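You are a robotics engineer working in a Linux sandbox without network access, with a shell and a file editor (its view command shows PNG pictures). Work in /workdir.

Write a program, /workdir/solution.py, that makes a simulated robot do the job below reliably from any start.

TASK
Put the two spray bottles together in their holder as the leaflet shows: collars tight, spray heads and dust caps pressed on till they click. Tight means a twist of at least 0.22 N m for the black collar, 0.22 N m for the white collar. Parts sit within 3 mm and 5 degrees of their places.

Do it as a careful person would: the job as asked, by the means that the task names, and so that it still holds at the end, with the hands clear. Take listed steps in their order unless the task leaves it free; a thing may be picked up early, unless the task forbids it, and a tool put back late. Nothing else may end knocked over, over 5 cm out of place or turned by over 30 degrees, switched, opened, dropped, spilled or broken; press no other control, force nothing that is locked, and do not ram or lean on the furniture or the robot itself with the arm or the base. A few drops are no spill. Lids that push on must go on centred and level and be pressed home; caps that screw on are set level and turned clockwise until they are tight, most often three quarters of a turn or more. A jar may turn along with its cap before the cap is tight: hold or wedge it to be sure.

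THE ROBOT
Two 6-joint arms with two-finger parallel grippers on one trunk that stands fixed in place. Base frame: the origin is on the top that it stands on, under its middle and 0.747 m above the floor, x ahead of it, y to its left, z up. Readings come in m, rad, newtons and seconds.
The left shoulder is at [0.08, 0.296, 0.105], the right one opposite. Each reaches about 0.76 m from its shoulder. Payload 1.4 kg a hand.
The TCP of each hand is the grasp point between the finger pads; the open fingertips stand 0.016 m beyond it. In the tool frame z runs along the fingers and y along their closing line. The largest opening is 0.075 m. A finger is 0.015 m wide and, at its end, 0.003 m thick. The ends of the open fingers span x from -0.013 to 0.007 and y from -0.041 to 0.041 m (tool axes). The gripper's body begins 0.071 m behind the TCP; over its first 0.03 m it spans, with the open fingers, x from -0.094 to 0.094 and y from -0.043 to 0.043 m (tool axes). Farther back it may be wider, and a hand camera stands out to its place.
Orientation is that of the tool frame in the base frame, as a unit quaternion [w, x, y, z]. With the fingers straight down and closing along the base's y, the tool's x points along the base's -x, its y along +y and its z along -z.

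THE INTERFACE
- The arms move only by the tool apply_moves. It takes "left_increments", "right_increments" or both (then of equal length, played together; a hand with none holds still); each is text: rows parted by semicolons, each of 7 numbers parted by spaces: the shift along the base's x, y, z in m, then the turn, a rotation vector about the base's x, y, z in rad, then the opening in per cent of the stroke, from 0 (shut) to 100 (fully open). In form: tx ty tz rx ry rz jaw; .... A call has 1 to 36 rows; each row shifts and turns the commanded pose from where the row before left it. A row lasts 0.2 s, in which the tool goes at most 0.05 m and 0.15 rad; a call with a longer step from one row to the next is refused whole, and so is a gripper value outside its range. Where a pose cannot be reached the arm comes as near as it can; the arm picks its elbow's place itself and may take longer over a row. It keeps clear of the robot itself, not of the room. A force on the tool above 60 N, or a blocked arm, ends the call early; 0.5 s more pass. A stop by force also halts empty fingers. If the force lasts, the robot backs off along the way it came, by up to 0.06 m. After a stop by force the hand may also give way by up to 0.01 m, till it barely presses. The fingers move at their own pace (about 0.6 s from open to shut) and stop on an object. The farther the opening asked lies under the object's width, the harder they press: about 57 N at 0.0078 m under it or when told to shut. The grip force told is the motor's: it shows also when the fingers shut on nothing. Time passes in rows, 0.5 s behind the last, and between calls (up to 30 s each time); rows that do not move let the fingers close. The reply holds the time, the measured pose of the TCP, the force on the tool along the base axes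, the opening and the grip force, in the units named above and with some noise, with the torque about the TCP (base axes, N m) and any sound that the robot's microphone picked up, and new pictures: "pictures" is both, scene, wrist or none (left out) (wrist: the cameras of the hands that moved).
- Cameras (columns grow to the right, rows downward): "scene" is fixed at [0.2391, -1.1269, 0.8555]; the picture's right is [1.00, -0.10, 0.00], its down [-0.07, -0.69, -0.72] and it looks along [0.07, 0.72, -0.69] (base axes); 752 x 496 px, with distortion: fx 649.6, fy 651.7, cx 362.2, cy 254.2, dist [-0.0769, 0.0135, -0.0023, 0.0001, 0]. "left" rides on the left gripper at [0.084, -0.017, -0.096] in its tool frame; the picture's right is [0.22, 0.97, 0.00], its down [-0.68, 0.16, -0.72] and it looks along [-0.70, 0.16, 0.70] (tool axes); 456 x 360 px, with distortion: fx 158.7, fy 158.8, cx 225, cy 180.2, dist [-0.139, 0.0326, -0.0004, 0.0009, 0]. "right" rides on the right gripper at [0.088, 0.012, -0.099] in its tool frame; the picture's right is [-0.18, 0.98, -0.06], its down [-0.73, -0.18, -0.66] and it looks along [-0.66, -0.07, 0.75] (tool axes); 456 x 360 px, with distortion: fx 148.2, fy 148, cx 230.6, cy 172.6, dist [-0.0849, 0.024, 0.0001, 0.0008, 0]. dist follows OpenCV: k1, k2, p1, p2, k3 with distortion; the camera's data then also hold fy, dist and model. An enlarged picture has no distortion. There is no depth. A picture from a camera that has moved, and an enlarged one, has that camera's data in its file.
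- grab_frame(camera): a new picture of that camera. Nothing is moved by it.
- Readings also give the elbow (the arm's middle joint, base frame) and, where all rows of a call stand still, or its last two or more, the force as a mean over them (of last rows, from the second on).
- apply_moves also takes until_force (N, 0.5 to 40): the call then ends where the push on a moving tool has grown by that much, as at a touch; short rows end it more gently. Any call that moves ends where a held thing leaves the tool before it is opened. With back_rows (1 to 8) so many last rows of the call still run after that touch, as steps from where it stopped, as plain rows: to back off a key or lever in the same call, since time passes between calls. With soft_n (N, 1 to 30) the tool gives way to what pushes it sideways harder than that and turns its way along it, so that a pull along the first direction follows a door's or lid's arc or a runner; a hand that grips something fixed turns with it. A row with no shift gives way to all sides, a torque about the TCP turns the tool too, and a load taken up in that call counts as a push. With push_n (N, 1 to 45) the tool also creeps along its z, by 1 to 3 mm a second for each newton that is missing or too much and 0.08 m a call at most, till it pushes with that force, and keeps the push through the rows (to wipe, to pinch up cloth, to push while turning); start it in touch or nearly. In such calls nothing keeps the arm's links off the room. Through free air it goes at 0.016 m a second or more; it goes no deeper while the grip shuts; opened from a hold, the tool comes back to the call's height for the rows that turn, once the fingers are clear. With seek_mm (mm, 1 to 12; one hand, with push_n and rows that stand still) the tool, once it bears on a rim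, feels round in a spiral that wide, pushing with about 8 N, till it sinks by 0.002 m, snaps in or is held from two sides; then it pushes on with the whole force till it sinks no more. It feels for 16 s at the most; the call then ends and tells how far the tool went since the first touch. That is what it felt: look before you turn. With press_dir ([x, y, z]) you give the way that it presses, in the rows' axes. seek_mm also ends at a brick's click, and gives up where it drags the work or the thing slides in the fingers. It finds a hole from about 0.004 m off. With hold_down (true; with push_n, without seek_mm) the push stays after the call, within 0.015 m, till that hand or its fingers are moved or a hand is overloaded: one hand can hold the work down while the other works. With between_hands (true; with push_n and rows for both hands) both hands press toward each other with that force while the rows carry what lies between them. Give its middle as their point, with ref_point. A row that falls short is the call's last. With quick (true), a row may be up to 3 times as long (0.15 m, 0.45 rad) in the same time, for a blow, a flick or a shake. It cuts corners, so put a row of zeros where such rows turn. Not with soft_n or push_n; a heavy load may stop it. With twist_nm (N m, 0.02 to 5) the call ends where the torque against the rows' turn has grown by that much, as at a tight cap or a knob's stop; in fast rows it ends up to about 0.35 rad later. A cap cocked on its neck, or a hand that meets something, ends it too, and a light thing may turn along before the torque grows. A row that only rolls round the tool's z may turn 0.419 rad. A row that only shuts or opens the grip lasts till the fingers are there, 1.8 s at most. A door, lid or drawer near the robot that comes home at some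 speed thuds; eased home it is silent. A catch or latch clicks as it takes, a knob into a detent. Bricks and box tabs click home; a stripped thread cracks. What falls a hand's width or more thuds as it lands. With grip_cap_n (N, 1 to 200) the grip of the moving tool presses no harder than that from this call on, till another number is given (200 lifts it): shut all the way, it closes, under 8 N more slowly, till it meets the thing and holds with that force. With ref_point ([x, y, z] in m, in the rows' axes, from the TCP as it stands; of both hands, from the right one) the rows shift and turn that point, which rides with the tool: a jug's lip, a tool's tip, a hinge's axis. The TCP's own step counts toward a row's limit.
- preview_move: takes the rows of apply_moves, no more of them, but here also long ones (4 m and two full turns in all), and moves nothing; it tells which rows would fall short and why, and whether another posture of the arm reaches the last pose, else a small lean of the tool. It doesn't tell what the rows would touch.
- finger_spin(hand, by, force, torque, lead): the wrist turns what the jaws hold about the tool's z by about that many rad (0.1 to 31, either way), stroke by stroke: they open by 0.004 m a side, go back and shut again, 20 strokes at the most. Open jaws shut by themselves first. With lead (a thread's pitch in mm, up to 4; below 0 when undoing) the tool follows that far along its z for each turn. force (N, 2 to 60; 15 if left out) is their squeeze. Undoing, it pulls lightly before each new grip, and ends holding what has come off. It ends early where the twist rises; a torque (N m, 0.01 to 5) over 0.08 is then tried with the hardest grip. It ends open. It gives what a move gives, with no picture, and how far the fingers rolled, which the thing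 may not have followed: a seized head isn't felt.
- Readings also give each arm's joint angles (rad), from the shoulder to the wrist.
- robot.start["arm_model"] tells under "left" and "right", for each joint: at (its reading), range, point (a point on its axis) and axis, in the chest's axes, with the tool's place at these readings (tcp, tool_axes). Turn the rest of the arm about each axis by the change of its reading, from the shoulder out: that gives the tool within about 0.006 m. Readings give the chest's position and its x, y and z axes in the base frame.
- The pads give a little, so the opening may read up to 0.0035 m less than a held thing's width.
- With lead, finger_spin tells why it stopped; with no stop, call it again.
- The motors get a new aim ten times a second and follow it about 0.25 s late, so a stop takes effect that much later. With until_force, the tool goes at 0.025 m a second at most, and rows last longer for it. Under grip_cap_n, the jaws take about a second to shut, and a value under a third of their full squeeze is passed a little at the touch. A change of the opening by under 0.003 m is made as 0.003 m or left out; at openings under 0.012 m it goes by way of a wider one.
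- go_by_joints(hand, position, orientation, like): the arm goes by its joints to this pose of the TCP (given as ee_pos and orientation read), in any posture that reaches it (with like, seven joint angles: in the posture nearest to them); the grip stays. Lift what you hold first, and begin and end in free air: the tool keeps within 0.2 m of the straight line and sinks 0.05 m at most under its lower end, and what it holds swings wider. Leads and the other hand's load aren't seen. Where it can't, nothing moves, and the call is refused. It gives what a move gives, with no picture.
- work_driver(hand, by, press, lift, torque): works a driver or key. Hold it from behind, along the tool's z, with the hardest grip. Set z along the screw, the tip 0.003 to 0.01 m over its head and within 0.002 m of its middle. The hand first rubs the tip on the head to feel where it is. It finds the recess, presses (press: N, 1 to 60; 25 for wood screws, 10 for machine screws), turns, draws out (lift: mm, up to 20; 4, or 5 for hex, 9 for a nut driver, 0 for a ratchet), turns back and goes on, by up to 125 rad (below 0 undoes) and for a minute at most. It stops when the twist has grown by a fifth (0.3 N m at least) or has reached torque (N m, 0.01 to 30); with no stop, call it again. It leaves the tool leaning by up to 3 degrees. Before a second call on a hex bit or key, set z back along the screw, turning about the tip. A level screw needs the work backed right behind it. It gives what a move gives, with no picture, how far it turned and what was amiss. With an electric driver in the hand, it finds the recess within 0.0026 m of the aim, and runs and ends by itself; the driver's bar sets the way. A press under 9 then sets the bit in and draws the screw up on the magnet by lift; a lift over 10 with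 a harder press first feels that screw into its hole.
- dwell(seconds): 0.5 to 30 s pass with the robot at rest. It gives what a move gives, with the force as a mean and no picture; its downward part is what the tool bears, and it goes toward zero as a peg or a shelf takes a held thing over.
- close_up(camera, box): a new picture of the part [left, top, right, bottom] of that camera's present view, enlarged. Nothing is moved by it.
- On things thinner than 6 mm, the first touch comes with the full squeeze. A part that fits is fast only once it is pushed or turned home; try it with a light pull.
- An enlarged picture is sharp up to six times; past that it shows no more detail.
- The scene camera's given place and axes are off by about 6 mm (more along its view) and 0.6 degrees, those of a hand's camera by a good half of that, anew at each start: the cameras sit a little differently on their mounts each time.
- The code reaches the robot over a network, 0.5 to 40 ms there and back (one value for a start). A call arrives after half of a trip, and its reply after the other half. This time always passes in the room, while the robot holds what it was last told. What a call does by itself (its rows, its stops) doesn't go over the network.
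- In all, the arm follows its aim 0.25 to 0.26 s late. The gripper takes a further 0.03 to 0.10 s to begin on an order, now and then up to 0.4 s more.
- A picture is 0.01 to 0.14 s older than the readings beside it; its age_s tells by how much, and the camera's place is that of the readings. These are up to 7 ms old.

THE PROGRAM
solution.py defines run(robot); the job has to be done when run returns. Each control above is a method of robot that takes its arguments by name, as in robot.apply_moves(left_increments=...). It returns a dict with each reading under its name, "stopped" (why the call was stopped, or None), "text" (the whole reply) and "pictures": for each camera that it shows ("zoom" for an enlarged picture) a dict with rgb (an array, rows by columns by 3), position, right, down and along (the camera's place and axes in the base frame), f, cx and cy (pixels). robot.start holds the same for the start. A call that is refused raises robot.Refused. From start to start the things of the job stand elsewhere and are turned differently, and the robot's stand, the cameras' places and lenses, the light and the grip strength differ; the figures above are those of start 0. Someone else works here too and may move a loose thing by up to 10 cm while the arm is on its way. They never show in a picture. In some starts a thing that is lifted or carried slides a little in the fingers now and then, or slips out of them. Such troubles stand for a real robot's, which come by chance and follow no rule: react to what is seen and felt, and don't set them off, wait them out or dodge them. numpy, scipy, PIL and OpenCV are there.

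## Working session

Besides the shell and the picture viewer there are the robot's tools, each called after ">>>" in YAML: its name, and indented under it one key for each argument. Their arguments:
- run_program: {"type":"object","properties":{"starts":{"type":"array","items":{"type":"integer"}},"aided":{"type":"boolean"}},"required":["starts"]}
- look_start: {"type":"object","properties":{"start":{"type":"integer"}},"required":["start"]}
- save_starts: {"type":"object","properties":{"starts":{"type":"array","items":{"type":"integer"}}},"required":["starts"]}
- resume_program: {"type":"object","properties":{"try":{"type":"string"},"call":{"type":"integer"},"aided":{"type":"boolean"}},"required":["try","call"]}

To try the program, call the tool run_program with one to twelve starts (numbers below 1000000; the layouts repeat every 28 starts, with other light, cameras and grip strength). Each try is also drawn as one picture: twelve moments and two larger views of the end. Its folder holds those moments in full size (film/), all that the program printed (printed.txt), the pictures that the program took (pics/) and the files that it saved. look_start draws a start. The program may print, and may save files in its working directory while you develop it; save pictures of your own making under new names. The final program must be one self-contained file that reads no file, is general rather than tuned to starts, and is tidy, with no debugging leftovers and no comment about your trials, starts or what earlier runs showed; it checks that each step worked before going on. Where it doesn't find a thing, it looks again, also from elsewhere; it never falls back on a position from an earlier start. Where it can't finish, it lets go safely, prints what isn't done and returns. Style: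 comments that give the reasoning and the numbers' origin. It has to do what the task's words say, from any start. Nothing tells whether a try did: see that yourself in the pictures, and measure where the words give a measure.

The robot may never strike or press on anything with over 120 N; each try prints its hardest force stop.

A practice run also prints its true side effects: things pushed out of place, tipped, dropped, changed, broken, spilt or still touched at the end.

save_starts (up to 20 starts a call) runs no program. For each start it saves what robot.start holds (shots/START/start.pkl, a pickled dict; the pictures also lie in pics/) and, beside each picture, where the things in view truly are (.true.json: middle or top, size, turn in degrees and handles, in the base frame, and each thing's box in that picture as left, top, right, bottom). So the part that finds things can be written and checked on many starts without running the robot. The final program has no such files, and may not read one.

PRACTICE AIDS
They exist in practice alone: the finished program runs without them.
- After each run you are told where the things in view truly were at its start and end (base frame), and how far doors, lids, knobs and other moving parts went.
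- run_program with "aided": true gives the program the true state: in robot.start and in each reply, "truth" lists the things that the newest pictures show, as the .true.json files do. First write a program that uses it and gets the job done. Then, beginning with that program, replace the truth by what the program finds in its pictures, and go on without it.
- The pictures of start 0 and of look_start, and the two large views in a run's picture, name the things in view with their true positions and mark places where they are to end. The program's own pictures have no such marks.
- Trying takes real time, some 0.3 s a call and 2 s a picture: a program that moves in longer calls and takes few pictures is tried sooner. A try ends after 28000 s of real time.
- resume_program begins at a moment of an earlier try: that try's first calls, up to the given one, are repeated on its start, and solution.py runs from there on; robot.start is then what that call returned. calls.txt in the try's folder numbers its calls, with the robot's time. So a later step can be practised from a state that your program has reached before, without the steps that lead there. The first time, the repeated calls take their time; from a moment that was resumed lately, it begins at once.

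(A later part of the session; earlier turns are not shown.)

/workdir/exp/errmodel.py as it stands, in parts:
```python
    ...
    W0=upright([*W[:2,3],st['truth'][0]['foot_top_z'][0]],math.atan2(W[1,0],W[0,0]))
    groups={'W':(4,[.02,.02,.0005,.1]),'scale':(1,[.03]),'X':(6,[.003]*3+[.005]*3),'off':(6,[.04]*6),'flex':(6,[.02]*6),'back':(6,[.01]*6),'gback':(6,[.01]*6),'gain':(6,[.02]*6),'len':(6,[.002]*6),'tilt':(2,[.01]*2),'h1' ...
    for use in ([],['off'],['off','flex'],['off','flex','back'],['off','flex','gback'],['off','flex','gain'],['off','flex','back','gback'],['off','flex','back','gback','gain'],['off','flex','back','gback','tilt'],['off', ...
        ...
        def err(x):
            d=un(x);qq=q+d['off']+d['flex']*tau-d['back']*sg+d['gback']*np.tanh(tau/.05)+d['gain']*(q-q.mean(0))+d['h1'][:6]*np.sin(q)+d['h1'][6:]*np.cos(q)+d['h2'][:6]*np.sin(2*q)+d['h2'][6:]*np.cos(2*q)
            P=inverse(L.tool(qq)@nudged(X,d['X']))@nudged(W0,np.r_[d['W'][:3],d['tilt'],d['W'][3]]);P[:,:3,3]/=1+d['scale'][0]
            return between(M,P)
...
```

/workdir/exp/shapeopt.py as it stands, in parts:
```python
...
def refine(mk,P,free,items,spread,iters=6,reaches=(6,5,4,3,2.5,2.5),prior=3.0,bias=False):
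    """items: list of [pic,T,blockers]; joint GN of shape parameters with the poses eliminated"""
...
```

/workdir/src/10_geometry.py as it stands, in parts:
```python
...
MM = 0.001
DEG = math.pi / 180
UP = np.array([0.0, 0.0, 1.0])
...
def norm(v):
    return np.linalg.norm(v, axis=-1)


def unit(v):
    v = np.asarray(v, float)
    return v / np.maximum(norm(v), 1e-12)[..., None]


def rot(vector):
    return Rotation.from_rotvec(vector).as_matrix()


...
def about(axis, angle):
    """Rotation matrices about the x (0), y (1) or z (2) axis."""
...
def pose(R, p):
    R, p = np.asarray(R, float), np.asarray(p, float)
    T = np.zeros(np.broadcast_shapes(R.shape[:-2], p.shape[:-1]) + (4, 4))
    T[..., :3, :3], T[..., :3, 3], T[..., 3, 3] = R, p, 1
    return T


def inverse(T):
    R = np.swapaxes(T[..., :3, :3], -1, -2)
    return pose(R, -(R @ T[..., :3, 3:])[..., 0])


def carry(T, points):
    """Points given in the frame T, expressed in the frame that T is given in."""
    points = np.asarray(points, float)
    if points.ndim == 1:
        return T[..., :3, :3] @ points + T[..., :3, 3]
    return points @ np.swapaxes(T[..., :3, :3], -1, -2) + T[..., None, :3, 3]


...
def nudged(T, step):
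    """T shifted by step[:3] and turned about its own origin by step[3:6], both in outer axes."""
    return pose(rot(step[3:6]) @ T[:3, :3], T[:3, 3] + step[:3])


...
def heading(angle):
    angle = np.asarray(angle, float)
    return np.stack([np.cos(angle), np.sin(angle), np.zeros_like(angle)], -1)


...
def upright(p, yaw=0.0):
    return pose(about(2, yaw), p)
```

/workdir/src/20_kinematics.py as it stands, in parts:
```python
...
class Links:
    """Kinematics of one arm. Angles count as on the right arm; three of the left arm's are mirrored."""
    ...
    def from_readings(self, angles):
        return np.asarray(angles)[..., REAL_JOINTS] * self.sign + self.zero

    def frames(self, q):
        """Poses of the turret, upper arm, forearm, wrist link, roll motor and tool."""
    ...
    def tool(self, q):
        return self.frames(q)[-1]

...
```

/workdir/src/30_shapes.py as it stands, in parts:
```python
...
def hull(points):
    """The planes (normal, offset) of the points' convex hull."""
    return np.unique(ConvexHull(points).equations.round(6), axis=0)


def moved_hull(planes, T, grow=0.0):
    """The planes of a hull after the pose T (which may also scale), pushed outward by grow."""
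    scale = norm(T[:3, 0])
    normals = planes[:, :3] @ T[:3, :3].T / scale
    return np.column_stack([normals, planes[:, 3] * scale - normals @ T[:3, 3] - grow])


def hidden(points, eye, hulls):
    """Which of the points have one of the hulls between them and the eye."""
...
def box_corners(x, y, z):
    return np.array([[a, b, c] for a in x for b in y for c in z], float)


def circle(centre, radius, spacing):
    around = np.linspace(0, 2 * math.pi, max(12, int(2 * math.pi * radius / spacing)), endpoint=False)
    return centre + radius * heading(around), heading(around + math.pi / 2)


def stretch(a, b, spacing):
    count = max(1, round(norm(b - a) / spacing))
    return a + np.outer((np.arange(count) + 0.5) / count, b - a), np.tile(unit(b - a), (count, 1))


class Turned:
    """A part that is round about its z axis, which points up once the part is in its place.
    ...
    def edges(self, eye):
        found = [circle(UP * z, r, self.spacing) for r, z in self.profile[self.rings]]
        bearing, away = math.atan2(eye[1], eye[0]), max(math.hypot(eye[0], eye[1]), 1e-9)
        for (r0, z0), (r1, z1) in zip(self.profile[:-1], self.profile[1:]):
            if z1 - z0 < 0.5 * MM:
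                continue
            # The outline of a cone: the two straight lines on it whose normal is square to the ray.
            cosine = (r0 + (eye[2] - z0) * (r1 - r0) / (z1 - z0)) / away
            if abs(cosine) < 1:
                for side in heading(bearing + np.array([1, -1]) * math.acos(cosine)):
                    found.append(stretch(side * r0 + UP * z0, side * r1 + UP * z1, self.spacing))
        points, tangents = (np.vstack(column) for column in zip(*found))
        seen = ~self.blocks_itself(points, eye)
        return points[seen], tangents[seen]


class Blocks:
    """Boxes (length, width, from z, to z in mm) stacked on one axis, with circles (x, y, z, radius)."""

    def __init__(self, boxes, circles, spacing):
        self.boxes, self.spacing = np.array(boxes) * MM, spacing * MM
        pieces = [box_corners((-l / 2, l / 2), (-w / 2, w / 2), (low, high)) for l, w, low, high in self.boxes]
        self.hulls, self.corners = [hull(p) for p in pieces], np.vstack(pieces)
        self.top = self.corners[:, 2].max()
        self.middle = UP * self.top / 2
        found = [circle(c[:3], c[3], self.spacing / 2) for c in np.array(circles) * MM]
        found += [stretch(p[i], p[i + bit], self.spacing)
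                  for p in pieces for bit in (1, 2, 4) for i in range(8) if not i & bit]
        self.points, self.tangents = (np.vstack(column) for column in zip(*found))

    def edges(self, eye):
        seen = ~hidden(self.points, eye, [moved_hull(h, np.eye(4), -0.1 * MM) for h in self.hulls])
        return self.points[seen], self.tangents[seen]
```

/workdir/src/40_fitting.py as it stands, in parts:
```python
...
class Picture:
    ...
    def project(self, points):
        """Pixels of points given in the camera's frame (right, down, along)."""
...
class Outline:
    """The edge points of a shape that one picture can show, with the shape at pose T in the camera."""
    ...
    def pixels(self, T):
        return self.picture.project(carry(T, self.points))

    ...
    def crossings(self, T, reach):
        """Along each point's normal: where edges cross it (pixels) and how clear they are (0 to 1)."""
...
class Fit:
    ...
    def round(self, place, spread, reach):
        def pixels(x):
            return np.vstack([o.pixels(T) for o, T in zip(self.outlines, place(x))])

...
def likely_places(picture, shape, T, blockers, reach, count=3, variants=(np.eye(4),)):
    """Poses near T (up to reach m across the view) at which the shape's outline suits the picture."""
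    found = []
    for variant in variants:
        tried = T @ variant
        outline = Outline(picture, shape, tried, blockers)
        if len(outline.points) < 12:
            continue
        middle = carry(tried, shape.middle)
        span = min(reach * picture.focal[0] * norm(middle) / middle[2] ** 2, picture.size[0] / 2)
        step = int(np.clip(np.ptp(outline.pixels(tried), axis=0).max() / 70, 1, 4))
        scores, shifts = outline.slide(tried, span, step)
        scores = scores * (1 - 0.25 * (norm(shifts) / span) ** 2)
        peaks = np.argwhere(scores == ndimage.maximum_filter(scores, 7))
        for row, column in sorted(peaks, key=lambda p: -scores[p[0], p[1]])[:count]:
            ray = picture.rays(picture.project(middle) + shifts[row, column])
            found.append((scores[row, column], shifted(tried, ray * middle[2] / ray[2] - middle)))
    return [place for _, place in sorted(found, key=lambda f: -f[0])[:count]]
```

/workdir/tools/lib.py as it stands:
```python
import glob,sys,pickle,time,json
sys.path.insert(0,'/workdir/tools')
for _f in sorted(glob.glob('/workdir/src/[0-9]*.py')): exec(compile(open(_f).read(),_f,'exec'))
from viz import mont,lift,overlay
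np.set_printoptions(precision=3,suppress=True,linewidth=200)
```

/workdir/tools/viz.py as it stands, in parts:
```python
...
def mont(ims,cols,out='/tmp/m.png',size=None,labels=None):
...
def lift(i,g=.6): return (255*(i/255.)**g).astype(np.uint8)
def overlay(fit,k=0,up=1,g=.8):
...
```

View /tmp/m.png

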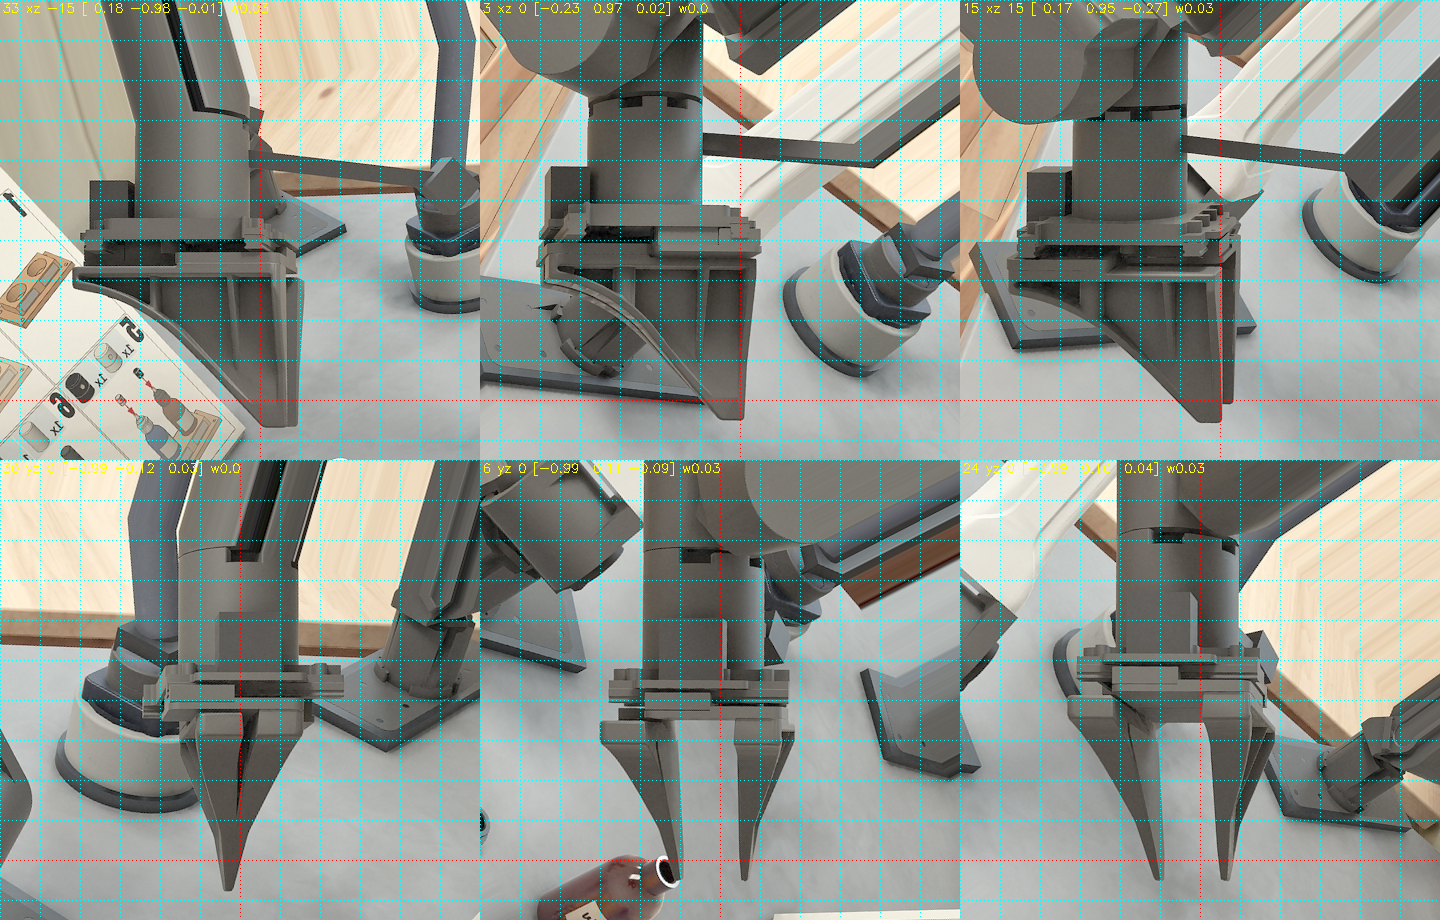

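View /tmp/m2.png

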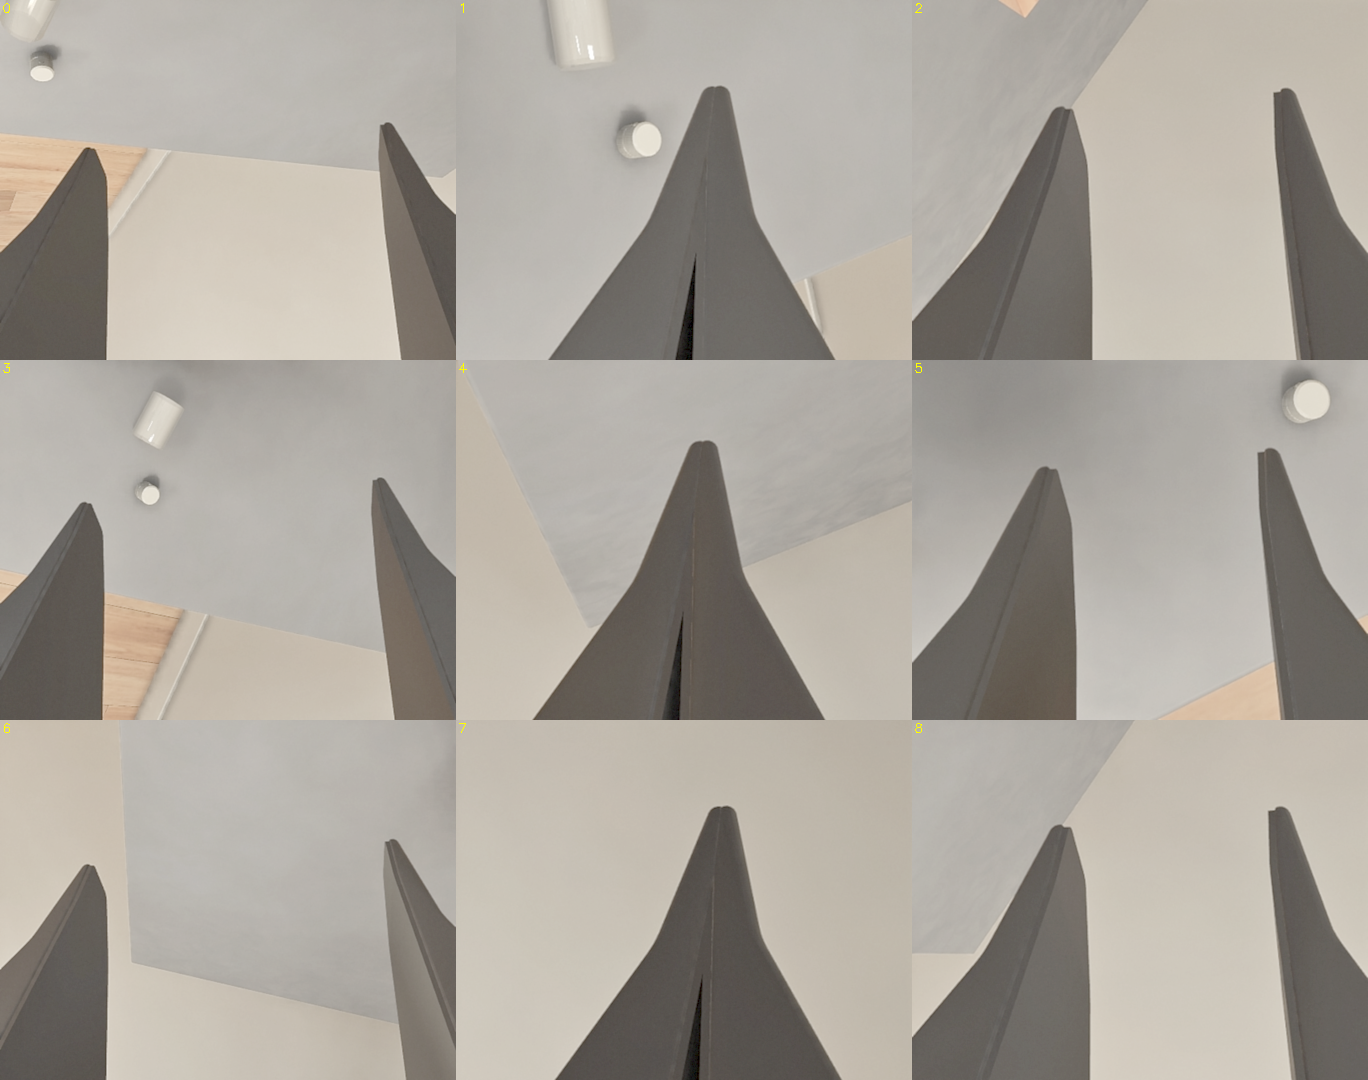

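```bash
cd /workdir; python3 - <<'E'
s=open('src/30_shapes.py').read()
i=s.index('class Blocks')
s=s[:i]+'''class Blocks:
    """Boxes (length, width, from z, to z, edge radius) on one axis, and circles (x, y, z, radius), in mm."""

    def __init__(self, boxes, circles, spacing):
        self.boxes, self.spacing = np.array(boxes) * MM, spacing * MM
        pieces = [box_corners((-l / 2, l / 2), (-w / 2, w / 2), (low, high)) for l, w, low, high, _ in self.boxes]
        self.hulls, self.corners = [hull(p) for p in pieces], np.vstack(pieces)
        self.cores = [moved_hull(h, np.eye(4), -0.1 * MM - box[4]) for h, box in zip(self.hulls, self.boxes)]
        self.top = self.corners[:, 2].max()
        self.middle = UP * self.top / 2
        self.sharp, self.rounded = [circle(c[:3], c[3], self.spacing / 2) for c in np.array(circles) * MM], []
        for corners, rounding in zip(pieces, self.boxes[:, 4]):
            outward = np.sign(corners - corners.mean(0))
            core = corners - rounding * outward
            for i, j in [(i, i + bit) for bit in (1, 2, 4) for i in range(8) if not i & bit]:
                if rounding:
                    self.rounded.append((*stretch(core[i], core[j], self.spacing), outward[i] + outward[j], rounding))
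                elif outward[j, 2] > 0 or corners[i, 2] == 0:    # wood standing on wood shows no line
                    self.sharp.append(stretch(core[i], core[j], self.spacing))

    def edges(self, eye):
        found = list(self.sharp)
        for points, tangents, outward, rounding in self.rounded:
            # A rounded edge shows only where the ray grazes it.
            normals = unit(np.cross(tangents, eye - points))
            normals *= np.sign(normals @ outward)[:, None]
            grazed = (normals * outward > -1e-9).all(1)
            found.append(((points + rounding * normals)[grazed], tangents[grazed]))
        points, tangents = (np.vstack(column) for column in zip(*found))
        seen = ~hidden(points, eye, self.cores)
        return points[seen], tangents[seen]


class Fingers:
    """The two wedge-shaped fingers in the tool frame, at a given opening."""

    # Cross sections from the tip back: z, x from and to, y from and to (outward from the opening), mm.
    SECTIONS = [(15.5, -7.5, 7.0, -1.2, 2.6), (-14, -28, 8, 1, 9), (-45, -52, 10, 3.5, 26)]
    middle = np.zeros(3)

    def __init__(self, opening, sections=None):
        self.hulls, self.lines = [], []
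        for side in (1, -1):
            cuts = [(box_corners(s[1:3], s[3:5] + opening / 2, s[:1]) * [1, side, 1])[[0, 1, 3, 2]]
                    for s in np.array(self.SECTIONS if sections is None else sections) * MM]
            self.hulls += [hull(np.vstack(pair)) for pair in zip(cuts, cuts[1:])]
            self.lines += [(a, b) for near, far in zip(cuts, cuts[1:]) for a, b in zip(near, far)]
            self.lines += list(zip(cuts[0], np.roll(cuts[0], 1, 0)))

    def edges(self, eye):
        """Only the outline: the faces are all the same dark grey."""
        points, tangents = (np.vstack(c) for c in zip(*[stretch(a, b, MM) for a, b in self.lines]))
        beyond = eye + 3 * (points - eye)
        aside = 0.3 * MM * unit(np.cross(tangents, points - eye))
        seen = hidden(beyond + aside, eye, self.hulls) != hidden(beyond - aside, eye, self.hulls)
        return points[seen], tangents[seen]


'''
open('src/30_shapes.py','w').write(s)
E
cat > /tmp/a.py <<'E'
import sys; sys.path.insert(0,'/workdir/exp')
from shapeopt import *
def mk(p): return Blocks([(p[0],p[1],0,p[2],p[10]),(p[3],p[4],p[2],p[5],0)],[(-p[6],p[13],p[5],p[7]),(p[6],p[13],p[5],p[7])]+[(a*p[8],b*p[9],p[11],p[12]) for a in(1,-1) for b in (1,-1)],4)
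P0=[162,95.2,8,126,61.2,26,32.5,22.6,70.9,37.3,2,8,3.4,0]
res=pickle.load(open('/tmp/hf.pkl','rb'));o2={}
for s in (8,4):
    st,side,H,extra,log=pickle.load(open(f'runs/006_start{s}/log.pkl','rb'))
    items=[[Picture(e['holder']),o[1],[]] for e,o in zip(log,res[s][1])]
    P=refine(mk,P0,[0,1,2,4,5,6,7,8,9,10,11,12,13],items,[.02]*3+[.1]*3,iters=9,reaches=(8,6,5,4,3,2.5))
    S=mk(P);out=[]
    for pic,T,_ in items:
        f=Fit([(pic,S,[])],lambda x:[nudged(T,x)],[.02]*3+[.1]*3);out.append((f.score,f.poses[0],f.information))
    o2[s]=(res[s][0],out)
pickle.dump(o2,open('/tmp/hf2.pkl','wb'))
E
python3 /tmp/a.py; sed -i "s/for use in (\[\],.*/for use in (['off','flex','back','gback'],['off','flex','back','gback','tilt']):/; s/if use\[3:\] in.*: print('    '/if 1: print('    '/" exp/errmodel.py; python3 exp/errmodel.py
```

```text
0.858 [161.73  95.02   7.95 126.    61.19  25.28  32.46  22.67  70.73  37.22   1.11   8.3    3.56   0.  ]
0.838 [162.11  95.35   7.81 126.    61.09  24.59  32.51  22.58  70.7   37.25   1.94   7.7    3.74  -0.02]
0.840 [162.07  95.34   7.06 126.    61.1   24.12  32.51  22.58  70.7   37.25   1.5    7.23   3.74  -0.02]
sd [0.13 0.1  0.57 0.06 0.29 0.02 0.02 0.06 0.05 0.47 0.3  0.03 0.03]
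0.818 [161.82  94.26   6.5  126.    61.43  23.77  32.47  22.55  70.64  37.16   1.16   6.7    3.57   0.  ]
0.809 [162.25  95.52   4.1  126.    61.32  20.04  32.49  22.4   70.64  37.18   3.34   2.92   3.74   0.  ]
0.809 [162.24  95.51   3.97 126.    61.32  19.98  32.49  22.4   70.64  37.18   3.24   2.87   3.74   0.  ]
sd [0.13 0.1  0.61 0.06 0.31 0.02 0.02 0.06 0.06 0.49 0.33 0.04 0.03]
q vs read [0.001 0.001 0.002 0.002 0.002 0.001]
tau [ 0.     3.566  5.451  0.815  0.089 -0.   ] [0.    1.723 0.301 0.263 0.28  0.   ]
['off', 'flex', 'back', 'gback'] cost 650 mm [0.361 0.381 0.344] deg [0.183 0.247 0.203]
     {'W': [4.9, 2.3, -1.0, 3.6], 'scale': [8.5], 'X': [-1.7, -0.8, 4.7, 1.2, 1.2, 0.5], 'off': [-4.6, -1.2, -16.2, -64.5, -13.9, 21.3], 'flex': [-0.0, 0.6, 1.6, 2.7, 3.2, -0.0], 'back': [2.1, 0.1, 0.2, 0.2, 0.3, 0.6], 'gback': [-0.0, -0.1, -1.0, 12.4, 2.3, 0.0]}
['off', 'flex', 'back', 'gback', 'tilt'] cost 561 mm [0.324 0.372 0.338] deg [0.13  0.133 0.118]
     {'W': [4.5, 2.4, -3.5, 3.9], 'scale': [8.7], 'X': [-2.4, -1.0, 5.5, 0.8, 3.1, 0.6], 'off': [-4.5, 4.3, -19.3, -63.8, -13.7, 21.6], 'flex': [-0.0, 0.7, 2.2, 4.3, 10.4, -0.0], 'back': [2.1, 0.2, 0.1, 0.1, 0.3, 0.3], 'gback': [-0.0, 0.3, -1.2, 10.7, 2.1, 0.0], 'tilt': [1.6, 11.6]}
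q vs read [0.001 0.001 0.001 0.001 0.001 0.001]
tau [ 0.     3.118  5.206  0.585 -0.048 -0.   ] [0.    1.306 0.185 0.205 0.248 0.   ]
['off', 'flex', 'back', 'gback'] cost 422 mm [0.293 0.263 0.374] deg [0.269 0.255 0.221]
     {'W': [7.5, 10.9, 3.2, 4.2], 'scale': [-19.3], 'X': [5.5, 0.4, -7.2, -1.8, -0.4, -0.4], 'off': [-9.4, -10.2, 6.8, -46.3, -27.5, -32.2], 'flex': [0.0, 0.5, 0.6, 3.6, 1.7, -0.0], 'back': [2.3, 0.2, 0.1, 0.0, 0.5, 0.3], 'gback': [0.0, -0.6, 0.4, 7.8, 1.6, 0.0]}
['off', 'flex', 'back', 'gback', 'tilt'] cost 348 mm [0.29  0.255 0.371] deg [0.134 0.125 0.095]
     {'W': [7.2, 11.0, 0.8, 4.4], 'scale': [-20.4], 'X': [5.0, 0.3, -5.6, -2.3, 0.8, -0.4], 'off': [-9.4, -5.8, 5.8, -48.2, -27.3, -32.0], 'flex': [-0.0, 0.7, 1.0, 6.1, 11.1, 0.0], 'back': [2.3, 0.2, 0.1, -0.0, 0.5, 0.3], 'gback': [-0.0, -0.4, 0.4, 8.0, 1.6, 0.0], 'tilt': [2.2, 10.9]}
```

```bash
cd /workdir; python3 - <<'E'
s=open('exp/errmodel.py').read()
s=s.replace("'tilt':(2","**{f't{k}':(3,[.002]*3) for k in range(5)},**{f'r{k}':(3,[.005]*3) for k in range(5)},'foc':(1,[.01]),'tilt':(2")
s=s.replace("P=inverse(L.tool(qq)@","""F=L.frames(qq);TT=np.eye(4)
            for k in range(5): TT=TT@F[k]@pose(rot(d[f'r{k}']),d[f't{k}'])@inverse(F[k])
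            P=inverse(TT@F[5]@""")
s=s.replace("for use in (['off','flex','back','gback'],['off','flex','back','gback','tilt']):","for use in [['off','flex','back','gback']+e for e in (['t0'],['t1'],['t2'],['t3'],['t4'],['t1','t2','t3','t4'],['r1','r2','r3','r4'],['t1','t2','t3','t4','r1','r2','r3','r4','tilt'])]:")
s=s.replace("if 1: print('    '","if len(use)>8: print('    '")
open('/tmp/b.py','w').write(s)
E
python3 /tmp/b.py | sed "s/'off', 'flex', 'back', 'gback', //"
```

```text
q vs read [0.001 0.001 0.002 0.002 0.002 0.001]
tau [ 0.     3.566  5.451  0.815  0.089 -0.   ] [0.    1.723 0.301 0.263 0.28  0.   ]
['t0'] cost 636 mm [0.369 0.381 0.358] deg [0.181 0.25  0.201]
['t1'] cost 640 mm [0.374 0.374 0.348] deg [0.178 0.243 0.198]
['t2'] cost 640 mm [0.373 0.376 0.35 ] deg [0.178 0.242 0.198]
['t3'] cost 616 mm [0.388 0.347 0.354] deg [0.176 0.246 0.202]
['t4'] cost 632 mm [0.369 0.361 0.351] deg [0.185 0.255 0.211]
['t1', 't2', 't3', 't4'] cost 596 mm [0.388 0.384 0.385] deg [0.173 0.23  0.195]
     {'W': [4.2, 2.3, -0.5, 3.6], 'scale': [6.4], 'X': [-1.8, -0.8, 2.7, 1.5, 0.7, 0.5], 'off': [-4.5, -4.0, -16.4, -63.7, -14.0, 21.5], 'flex': [-0.0, 0.6, 1.8, 2.1, -0.2, -0.0], 'back': [2.1, 0.2, 0.1, 0.2, 0.3, 0.5], 'gback': [0.0, -0.3, -1.0, 14.2, 2.4, 0.0], 't1': [0.1, 0.2, -0.8], 't2': [-1.5, 0.2, -0.8], 't3': [0.9, 0.2, -0.6], 't4': [0.9, -0.6, -1.2]}
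['r1', 'r2', 'r3', 'r4'] cost 560 mm [0.319 0.341 0.359] deg [0.167 0.192 0.152]
     {'W': [4.1, 1.3, -0.1, 0.6], 'scale': [7.4], 'X': [-2.3, -0.8, 3.4, 1.4, 2.6, 0.5], 'off': [-2.7, -4.5, -10.0, -64.5, -27.9, 20.2], 'flex': [0.0, 0.6, 1.4, 2.1, -0.6, 0.0], 'back': [2.1, 0.1, 0.2, 0.1, 0.3, 0.3], 'gback': [-0.0, -0.3, -0.6, 12.1, 2.4, 0.0], 'r1': [-3.1, -0.1, -4.9], 'r2': [2.2, -0.2, 2.6], 'r3': [-16.2, -0.9, -2.5], 'r4': [0.4, -1.6, -0.3]}
['t1', 't2', 't3', 't4', 'r1', 'r2', 'r3', 'r4', 'tilt'] cost 453 mm [0.303 0.334 0.374] deg [0.148 0.138 0.119]
     {'W': [1.5, 1.9, -0.8, 2.0], 'scale': [-0.4], 'X': [-3.5, -1.0, 3.2, 1.3, 3.0, 0.5], 'off': [-2.9, -1.0, -16.6, -61.3, -14.6, 20.8], 'flex': [0.0, 0.9, 2.5, 1.9, 7.4, 0.0], 'back': [2.2, 0.2, 0.1, 0.1, 0.4, 0.0], 'gback': [-0.0, -0.1, -1.0, 10.9, 2.2, -0.0], 't1': [0.1, -0.4, -2.2], 't2': [-1.6, -0.4, -0.8], 't3': [0.7, -0.4, 1.7], 't4': [0.7, -0.7, -1.4], 'r1': [-3.5, -0.0, -4.7], 'r2': [1.7, -0.3, 2.7], 'r3': [0.0, -0.9, -2.2], 'r4': [0.2, 1.8, -0.3], 'tilt': [2.7, 11.4]}
q vs read [0.001 0.001 0.001 0.001 0.001 0.001]
tau [ 0.     3.118  5.206  0.585 -0.048 -0.   ] [0.    1.306 0.185 0.205 0.248 0.   ]
['t0'] cost 384 mm [0.3   0.284 0.413] deg [0.268 0.243 0.205]
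['t1'] cost 398 mm [0.306 0.28  0.417] deg [0.279 0.256 0.216]
['t2'] cost 398 mm [0.306 0.28  0.417] deg [0.278 0.256 0.216]
['t3'] cost 391 mm [0.305 0.285 0.412] deg [0.263 0.259 0.217]
['t4'] cost 418 mm [0.297 0.27  0.39 ] deg [0.275 0.254 0.221]
['t1', 't2', 't3', 't4'] cost 375 mm [0.315 0.283 0.416] deg [0.25  0.248 0.207]
     {'W': [9.4, 10.9, 1.3, 4.2], 'scale': [-9.3], 'X': [7.1, 0.7, -5.4, -1.3, -1.4, -0.5], 'off': [-9.3, -12.1, -6.1, -40.7, -26.8, -32.1], 'flex': [0.0, 0.8, 2.2, 5.2, -3.4, -0.0], 'back': [2.3, 0.2, 0.1, 0.0, 0.5, 0.3], 'gback': [-0.0, -0.8, -0.4, 8.0, 1.7, 0.0], 't1': [-0.1, 0.2, 3.1], 't2': [1.3, 0.2, -0.0], 't3': [0.8, 0.2, -4.4], 't4': [0.8, -0.3, 2.2]}
['r1', 'r2', 'r3', 'r4'] cost 388 mm [0.304 0.267 0.391] deg [0.274 0.254 0.219]
     {'W': [7.3, 10.6, 3.9, 2.5], 'scale': [-19.8], 'X': [5.5, 0.4, -7.4, -1.6, -0.8, -0.4], 'off': [-8.8, -10.1, -0.5, -42.9, -20.9, -32.0], 'flex': [0.0, 0.7, 1.6, 2.8, 1.7, 0.0], 'back': [2.4, 0.3, 0.1, 0.0, 0.5, 0.3], 'gback': [-0.0, -0.6, -0.0, 7.6, 1.5, 0.0], 'r1': [0.1, -0.2, -0.6], 'r2': [3.5, -0.0, -0.1], 'r3': [1.2, -0.6, -0.6], 'r4': [0.3, 0.1, 0.5]}
['t1', 't2', 't3', 't4', 'r1', 'r2', 'r3', 'r4', 'tilt'] cost 317 mm [0.3   0.255 0.379] deg [0.138 0.14  0.095]
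     {'W': [9.1, 10.5, 1.1, 2.5], 'scale': [-10.9], 'X': [6.4, 0.4, -3.8, -2.0, 0.1, -0.4], 'off': [-8.8, -7.2, -1.9, -42.1, -22.8, -32.0], 'flex': [-0.0, 0.8, 1.9, 4.3, 8.8, -0.0], 'back': [2.3, 0.1, 0.1, 0.0, 0.4, 0.3], 'gback': [0.0, -0.4, -0.1, 7.7, 1.5, 0.0], 't1': [-0.1, 0.0, 2.7], 't2': [1.8, 0.0, 0.0], 't3': [0.8, 0.0, -0.8], 't4': [0.8, 0.2, 1.6], 'r1': [-0.1, -0.1, -1.0], 'r2': [2.0, -0.0, -0.0], 'r3': [0.4, -0.6, -0.9], 'r4': [0.4, 0.4, 0.5], 'tilt': [0.7, 10.5]}
```

```bash
cd /workdir; cat > exp/partfit.py <<'E'
import sys; sys.path.insert(0,'/workdir/exp')
from shapeopt import *
MK={
'bottle':(lambda p:Turned([(0,0,0),(p[0]-p[1],0,1),(p[0],p[2],0),(p[0],p[3],0),(p[4],64,0),(p[5],69,0),(p[6],73,0),(p[7],p[8],0),(p[7],p[9],1),(p[10],p[9],1),(p[10],5,0),(0,5,0)],[(22,0,75),(10.5,75,91)],1.5),[22,1.5,2,58,21,18.5,15,10.3,76,90.7,6.8]),
'collar':(lambda p:Turned([(10.6,0,0),(p[0],0,1),(p[0],p[1],1),(p[2],p[3],0),(p[2],p[4],1),(p[5],p[4],1),(p[5],15,0),(10.6,13,0)],[(14,0,15),(10.5,15,20)],1),[13.9,14.5,10.5,14.6,20.2,6.6]),
'head':(lambda p:Turned([(0,0,0),(p[0],0,1),(p[0],p[1],1),(p[2],p[3],1),(0,p[3],0)],[(7.2,0,14.4)],.7),[7.2,13.4,6.4,14.4]),
'pump':(lambda p:Turned([(0,0,0),(p[0],0,1),(p[0],p[1],1),(p[2],p[1],0),(p[2],p[3],1),(p[4],p[5],0),(p[6],p[5],1),(p[6],p[7],1),(0,p[7],0)],[(10,0,2),(6,2,24)],.7),[10,1.5,6.1,13,5.4,14,3,23.3]),
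'cap':(lambda p:Turned([(p[4],0,1),(p[0],0,1),(p[0],p[1],1),(p[2],p[3],1),(0,p[3],0),(0,32,0),(p[4],32,0)],[(12.6,0,34)],1),[12.6,32.6,11.6,33.8,11]),
}
if __name__=='__main__':
  items={k:[] for k in MK}
  for s in (8,4,1):
    st,side,H,extra,log=pickle.load(open(f'runs/006_start{s}/log.pkl','rb'))
    for t in st['truth']:
        k=t['name'].split()[-1]
        if k not in MK: continue
        S=MK[k][0](MK[k][1]);c=np.array(t['centre'])
        W=upright([c[0],c[1],t['foot_top_z'][1]-S.top])
        Ws=[W]
        if k=='cap':
            Ws=[pose(about(2,a*DEG)@about(1,math.pi/2),c)@upright(-S.middle) for a in range(0,360,10)]
        for e in [extra]+log:
            if e.get(t['name']) is None: continue
            pic=Picture(e[t['name']]);best=None
            rs=.01 if e is extra else .05
            if k=='cap': rs=.1
            for W in Ws:
              for T in likely_places(pic,S,inverse(pic.told)@W,[],.025,1 if len(Ws)>2 else 3):
                f=Fit([(pic,S,[])],lambda x:[nudged(T,x)],[.03]*3+[rs]*3,reaches=(10,7,4,2.5))
                if best is None or f.score>best.score: best=f;bw=W
            if k=='cap' and e is extra: Ws=[bw];print(t['name'],t['yaw'],np.degrees(math.atan2(bw[1,2],bw[0,2])),best.score)
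            if best and best.score>.4: items[k].append([pic,best.poses[0],[],[.03]*3+[rs*.3]*3])
  ims=[]
  for k,(mk,P) in MK.items():
    print(k,len(items[k]))
    P=refine(mk,P,list(range(1,len(P))),items[k],None,prior=.7,reaches=(5,4,3,2.5))
    for pic,T,_,sp in items[k][::max(1,len(items[k])//3)][:3]:
        f=Fit([(pic,mk(P),[])],lambda x:[nudged(T,x)],sp);u=f.outlines[0].pixels(f.poses[0]);c=(u.min(0)+u.max(0))/2;h=np.ptp(u,axis=0).max()*.6;up=150/h
        im=overlay(f,0,up,.6);ims.append(cv2.getRectSubPix(im,(300,300),tuple(c*up)))
  mont(ims,5)
E
python3 exp/partfit.py
```

```text
grey dust cap -29.0 -30.00000000000003 0.5280313199791445
clear dust cap -132.0 -120.00000000000004 0.650697786816921
grey dust cap -57.0 29.999999999999996 0.4303332625222107
clear dust cap -5.0 -10.000000000000004 0.601509614129952
grey dust cap 152.0 150.0 0.5230879864047977
clear dust cap 96.0 90.0 0.36095264095711777
bottle 20
0.655 [22.    1.12  1.94 57.92 21.11 18.95 14.8  10.23 75.96 90.93  7.05]
0.569 [22.    0.47  1.79 57.89 21.01 19.01 14.49 10.21 76.03 90.63  7.05]
0.560 [22.    0.38  1.78 57.91 20.99 18.97 14.43 10.21 76.   90.54  7.05]
sd [0.15 0.7  0.61 0.17 0.25 0.51 0.04 0.67 0.26 0.06]
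collar 22
0.682 [13.9  14.56 10.47 14.6  19.97  6.57]
0.616 [13.9  14.43 10.47 14.6  19.74  6.51]
0.618 [13.9  14.42 10.47 14.6  19.71  6.51]
sd [0.08 0.02 0.7  0.08 0.02]
head 9
0.754 [ 7.2  13.23  6.31 14.36]
0.745 [ 7.2  13.21  6.27 14.29]
0.746 [ 7.2  13.21  6.27 14.29]
sd [0.07 0.02 0.07]
pump 15
0.596 [10.    1.25  6.12 13.47  5.89 14.14  2.94 23.16]
0.641 [10.    1.01  6.08 13.8   5.37 14.85  2.97 23.02]
0.643 [10.    0.9   6.08 13.71  5.26 14.76  2.97 22.94]
sd [0.1  0.02 0.12 0.19 0.13 0.02 0.13]
cap 5
0.587 [12.6  32.91 11.49 34.14 11.47]
0.546 [12.6  32.79 11.42 34.1  12.59]
0.549 [12.6  32.77 11.42 34.09 12.6 ]
sd [0.1  0.06 0.08 0.05]
```

View /tmp/m.png

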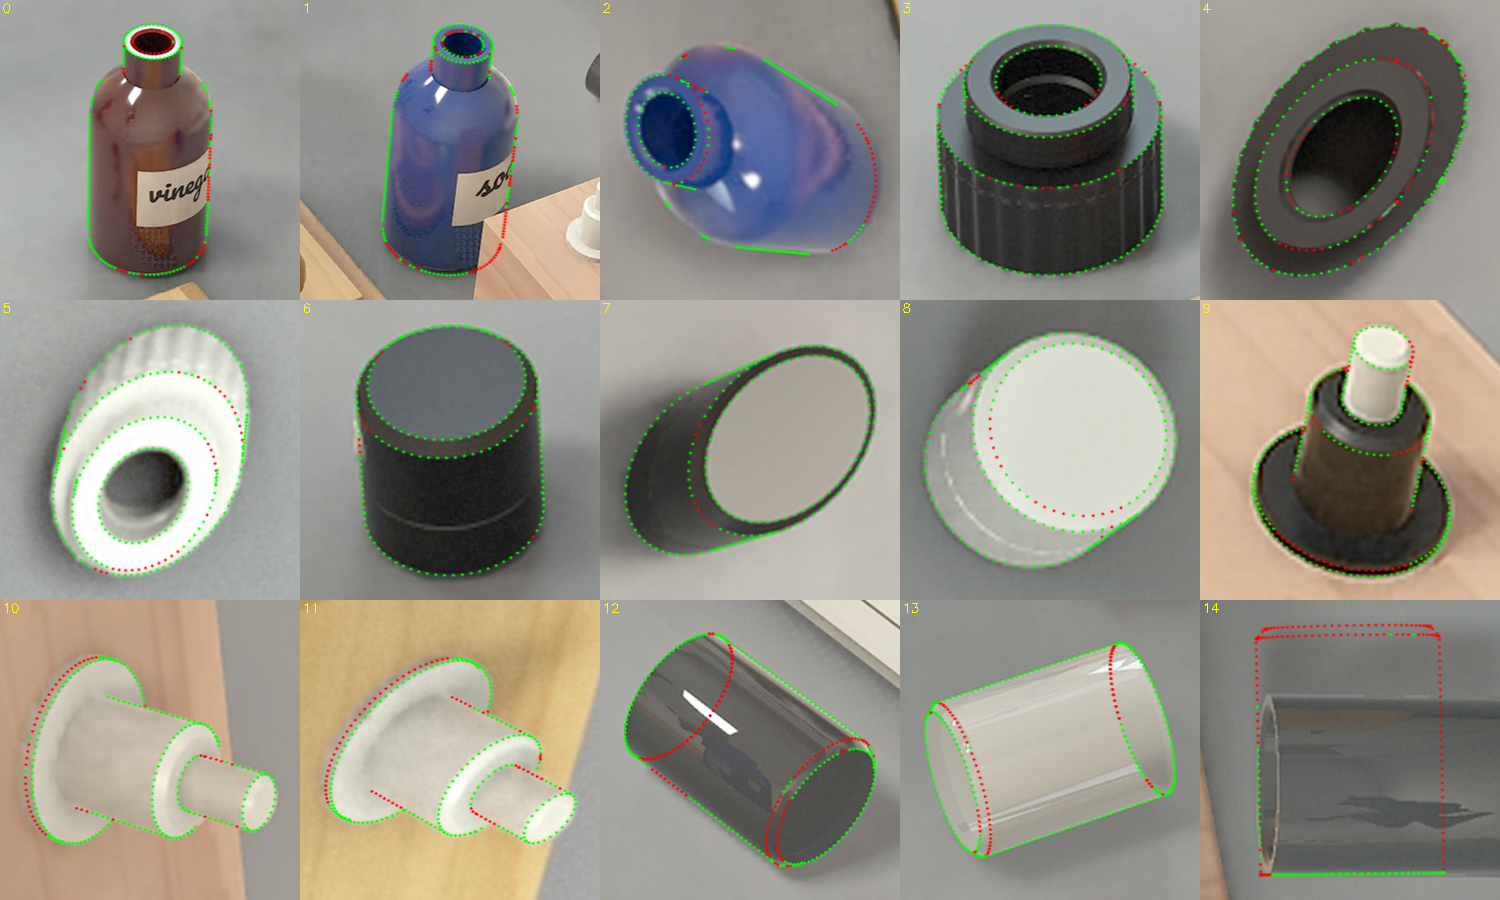

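```bash
cd /workdir; cat > /tmp/a.py <<'E'
import numpy as np, json, glob
from scipy.optimize import linprog
obs=[]
for k in range(28):
    T={}
    for f in glob.glob(f'shots/{k}/pics/*.true.json'):
        for t in json.load(open(f))['things']: T[t['name']]=t
    for n,t in T.items():
        if n!='leaflet':
            for a in range(3):
                if a!=1 or 'rack' in n: obs.append((k,n.split()[-1]+'xyz'[a],t['size'][a]*1000))
names=sorted({o[1] for o in obs});A=[];b=[]
for k,n,v in obs:
    r=np.zeros(28+len(names));r[k]=1;r[28+names.index(n)]=1
    A+=[r,-r];b+=[np.log(v+.52),-np.log(v-.52)]
eq=np.zeros((1,28+len(names)));eq[0,8]=1
for i,n in enumerate(list(range(28))+names):
    c=np.zeros(28+len(names));c[i]=1
    r=[linprog(s*c,A,b,eq,[0],bounds=(None,None)) for s in(1,-1)]
    print(n,[round(float(np.exp(x.x[i])),3) if x.x is not None else None for x in r],end='; ')
E
python3 /tmp/a.py
python3 - <<'E'
s=open('/workdir/src/30_shapes.py').read()
a=s.index("        found = [circle(UP * z, r, self.spacing)");b=s.index("        points, tangents = (np.vstack(column) for column in zip(*found))\n        seen = ~self.blocks")
s=s[:a]+'''        found = []
        faces = np.diff(self.profile, axis=0)[:, ::-1] * [1, -1]    # outward normals as (radial, z)
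        for (r, z), ring, pair in zip(self.profile[1:], self.rings[1:], zip(faces, faces[1:])):
            points, tangents = circle(UP * z, r, self.spacing)
            # A soft bend of the profile shows only where one side of it faces the eye and one does not.
            towards = np.column_stack([points[:, :2] @ eye[:2] / r - r, np.full(len(points), eye[2] - z)])
            shows = ring | ((towards @ pair[0]) * (towards @ pair[1]) < 0)
            found.append((points[shows], tangents[shows]))
        bearing, away = math.atan2(eye[1], eye[0]), max(math.hypot(eye[0], eye[1]), 1e-9)
        for (r0, z0), (r1, z1) in zip(self.profile, self.profile[1:]):
            if z1 - z0 < 0.5 * MM:
                continue
            # The outline of a cone: the two straight lines on it whose normal is square to the ray.
            cosine = (r0 + (eye[2] - z0) * (r1 - r0) / (z1 - z0)) / away
            if abs(cosine) < 1:
                for side in heading(bearing + np.array([1, -1]) * math.acos(cosine)):
                    a, b = side * r0 + UP * z0, side * r1 + UP * z1
                    found.append(stretch(a, b, self.spacing / max(norm(np.cross(unit(b - a), unit(eye - a))), 0.1)))
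'''+s[b:]
open('/workdir/src/30_shapes.py','w').write(s)
E
cat > /tmp/a.py <<'E'
import sys; sys.path.insert(0,'/workdir/exp')
from shapeopt import *
from scipy.optimize import least_squares
ims=[];views=[]
for s,dx in ((8,[-2.4,-1,5.5,.8,3.1,.6]),(4,[5,.3,-5.6,-2.3,.8,-.4])):
    st,side,H,extra,log=pickle.load(open(f'runs/006_start{s}/log.pkl','rb'))
    L=Links(st['arm_model'][side])
    X=nudged(inverse(L.tool(L.from_readings(st['arm_model'][side]['at'])))@Picture(st['pictures'][side]).told,np.array(dx)*1e-3)
    for e in log[:9:3]:
        pic=Picture(e['tips']);S=Fingers(e['r'][side+'_width'])
        im=lift(pic.rgb,.5).copy()
        for a,b in S.lines: cv2.line(im,*[tuple((pic.project(carry(inverse(X),p))*16).astype(int)) for p in(a,b)],(255,0,0),1,cv2.LINE_AA,4)
        ims.append(im)
mont(ims,3)
E
python3 /tmp/a.py
```

```text
0 [0.991, 1.009]; 1 [1.009, 1.023]; 2 [0.971, 0.988]; 3 [0.981, 0.989]; 4 [0.962, 0.978]; 5 [0.962, 0.978]; 6 [1.0, 1.011]; 7 [1.019, 1.034]; 8 [1.0, 1.0]; 9 [0.963, 0.978]; 10 [1.009, 1.018]; 11 [1.019, 1.034]; 12 [0.962, 0.978]; 13 [0.971, 0.988]; 14 [1.013, 1.028]; 15 [1.019, 1.034]; 16 [0.962, 0.978]; 17 [0.952, 0.967]; 18 [0.991, 1.009]; 19 [0.99, 1.0]; 20 [0.953, 0.967]; 21 [1.013, 1.028]; 22 [0.963, 0.978]; 23 [1.002, 1.018]; 24 [1.009, 1.023]; 25 [1.019, 1.034]; 26 [0.991, 1.009]; 27 [0.99, 1.0]; bottlex [43.686, 44.37]; bottlez [90.48, 91.268]; capx [24.918, 25.29]; capz [33.552, 34.068]; collarx [27.852, 28.263]; collarz [20.114, 20.469]; headx [14.315, 14.52]; headz [14.315, 14.52]; pumpx [19.48, 19.901]; pumpz [104.59, 105.52]; rackx [105.6, 106.52]; racky [53.677, 54.508]; rackz [88.48, 89.393]; 
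```

View /tmp/m.png

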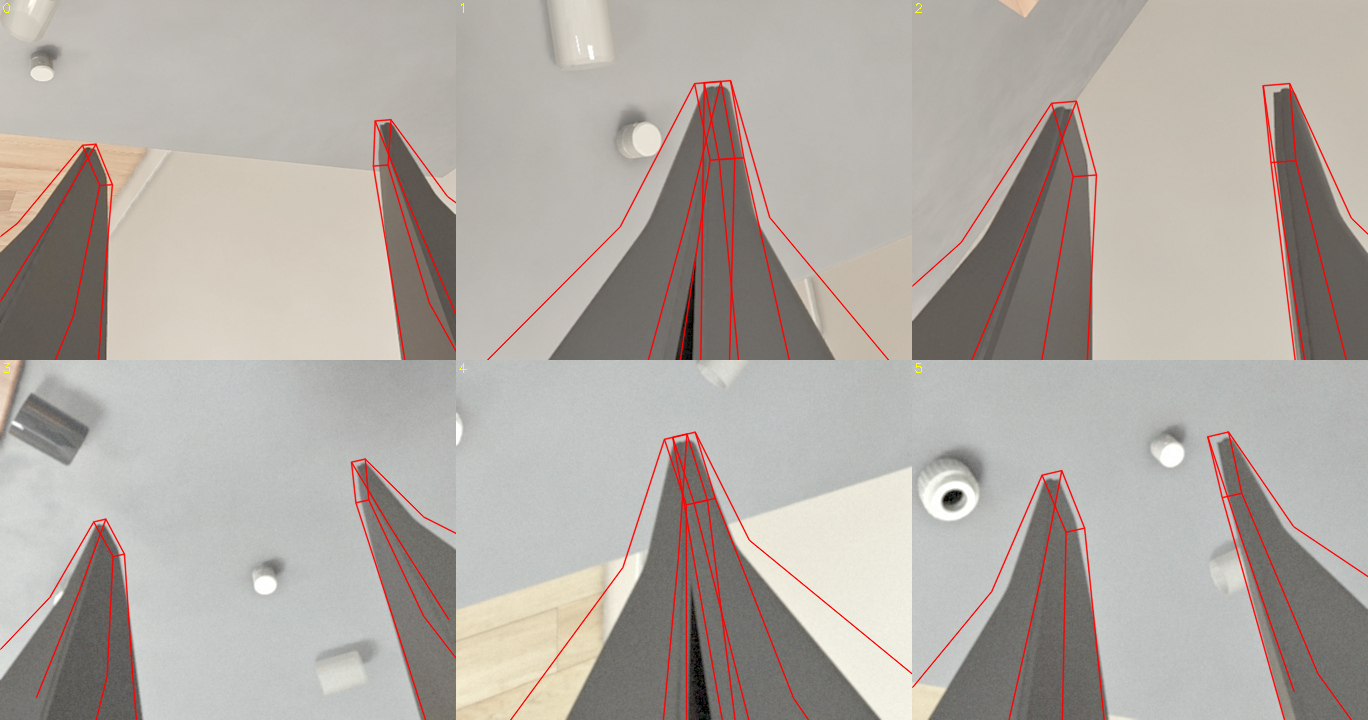

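```bash
cd /workdir; cat > exp/fingerfit.py <<'E'
import sys; sys.path.insert(0,'/workdir/exp')
from shapeopt import *
views=[];Xs=[]
for k,(s,dx) in enumerate(((8,[-2.4,-1,5.5,.8,3.1,.6]),(4,[5,.3,-5.6,-2.3,.8,-.4]))):
    st,side,H,extra,log=pickle.load(open(f'runs/006_start{s}/log.pkl','rb'))
    L=Links(st['arm_model'][side])
    Xs.append(nudged(inverse(L.tool(L.from_readings(st['arm_model'][side]['at'])))@Picture(st['pictures'][side]).told,np.array(dx)*1e-3))
    for e in log[:27:3]: views.append((k,Picture(e['tips']),e['r'][side+'_width']))
P0=np.array([(15, -7.0, 6.5, -.3, 1.8), (-14, -28, 7.5, 1, 7), (-45, -52, 10, 3.5, 19)]).ravel()
x=np.zeros(27);sp=np.r_[[1.5]*10,.01,[3]*4,[.4]*3,[2]*3,[.4]*3,[2]*3]
for reach in (14,10,8,6,4,3,3,2.5):
    A=np.diag(1/sp**2);b=-x/sp**2;sc=[];rr=[]
    for k,pic,w in views:
        def mk(x): return Fingers(w,(P0+x[:15]).reshape(3,5)),inverse(nudged(Xs[k],x[15+6*k:21+6*k]*1e-3))
        S,T=mk(x);o=Outline(pic,S,T);n=o.normals(T);px=o.pixels(T);pl,cl=o.crossings(T,reach)
        tr=cl*np.exp(-.5*(pl/(.5*reach))**2);i=tr.argmax(1);r=np.arange(len(i));wt=tr[r,i]/12;d=pl[r,i];sc.append(tr[r,i].mean());rr.append(np.median(np.abs(d)))
        # which line, where
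        li=np.array(S.lines);ab=li[:,1]-li[:,0];t=((o.points[:,None]-li[:,0])*ab).sum(-1)/(ab**2).sum(-1);j=norm(li[:,0]+t[...,None]*ab-o.points[:,None]).argmin(1);t=t[r,j]
        J=[]
        for st_ in np.eye(27)*.01:
            S2,T2=mk(x+st_);l2=np.array(S2.lines);J.append(((pic.project(carry(T2,l2[j,0]+t[:,None]*(l2[j,1]-l2[j,0])))-px)*n).sum(1)/.01)
        J=np.array(J).T;A+=J.T@(J*wt[:,None]);b+=J.T@(wt*d)
    x+=np.linalg.solve(A,b)
print(np.mean(sc),np.array(rr),'\n',(P0+x[:15]).reshape(3,5),x[15:],np.sqrt(np.diag(np.linalg.inv(A)))[:15])
E
python3 exp/fingerfit.py
```

```text
0.6619106268026524 [0.428 0.572 0.853 0.443 0.435 0.93  0.405 0.18  0.832 0.364 0.478 1.265 0.369 0.492 1.658 0.323 0.434 1.137] 
 [[ 14.22   -5.505   7.003  -0.347   2.011]
 [-13.573 -29.755   7.486   0.443   6.706]
 [-45.    -53.803   6.721   1.877  19.953]] [ 0.106 -0.605 -0.317 -2.555 -1.2   -0.024 -0.032 -0.49   0.31  -1.073  0.997 -0.343] [0.385 0.484 0.337 0.056 0.07  0.446 0.548 0.316 0.065 0.107 0.01  1.71  0.506 0.162 0.246]
```

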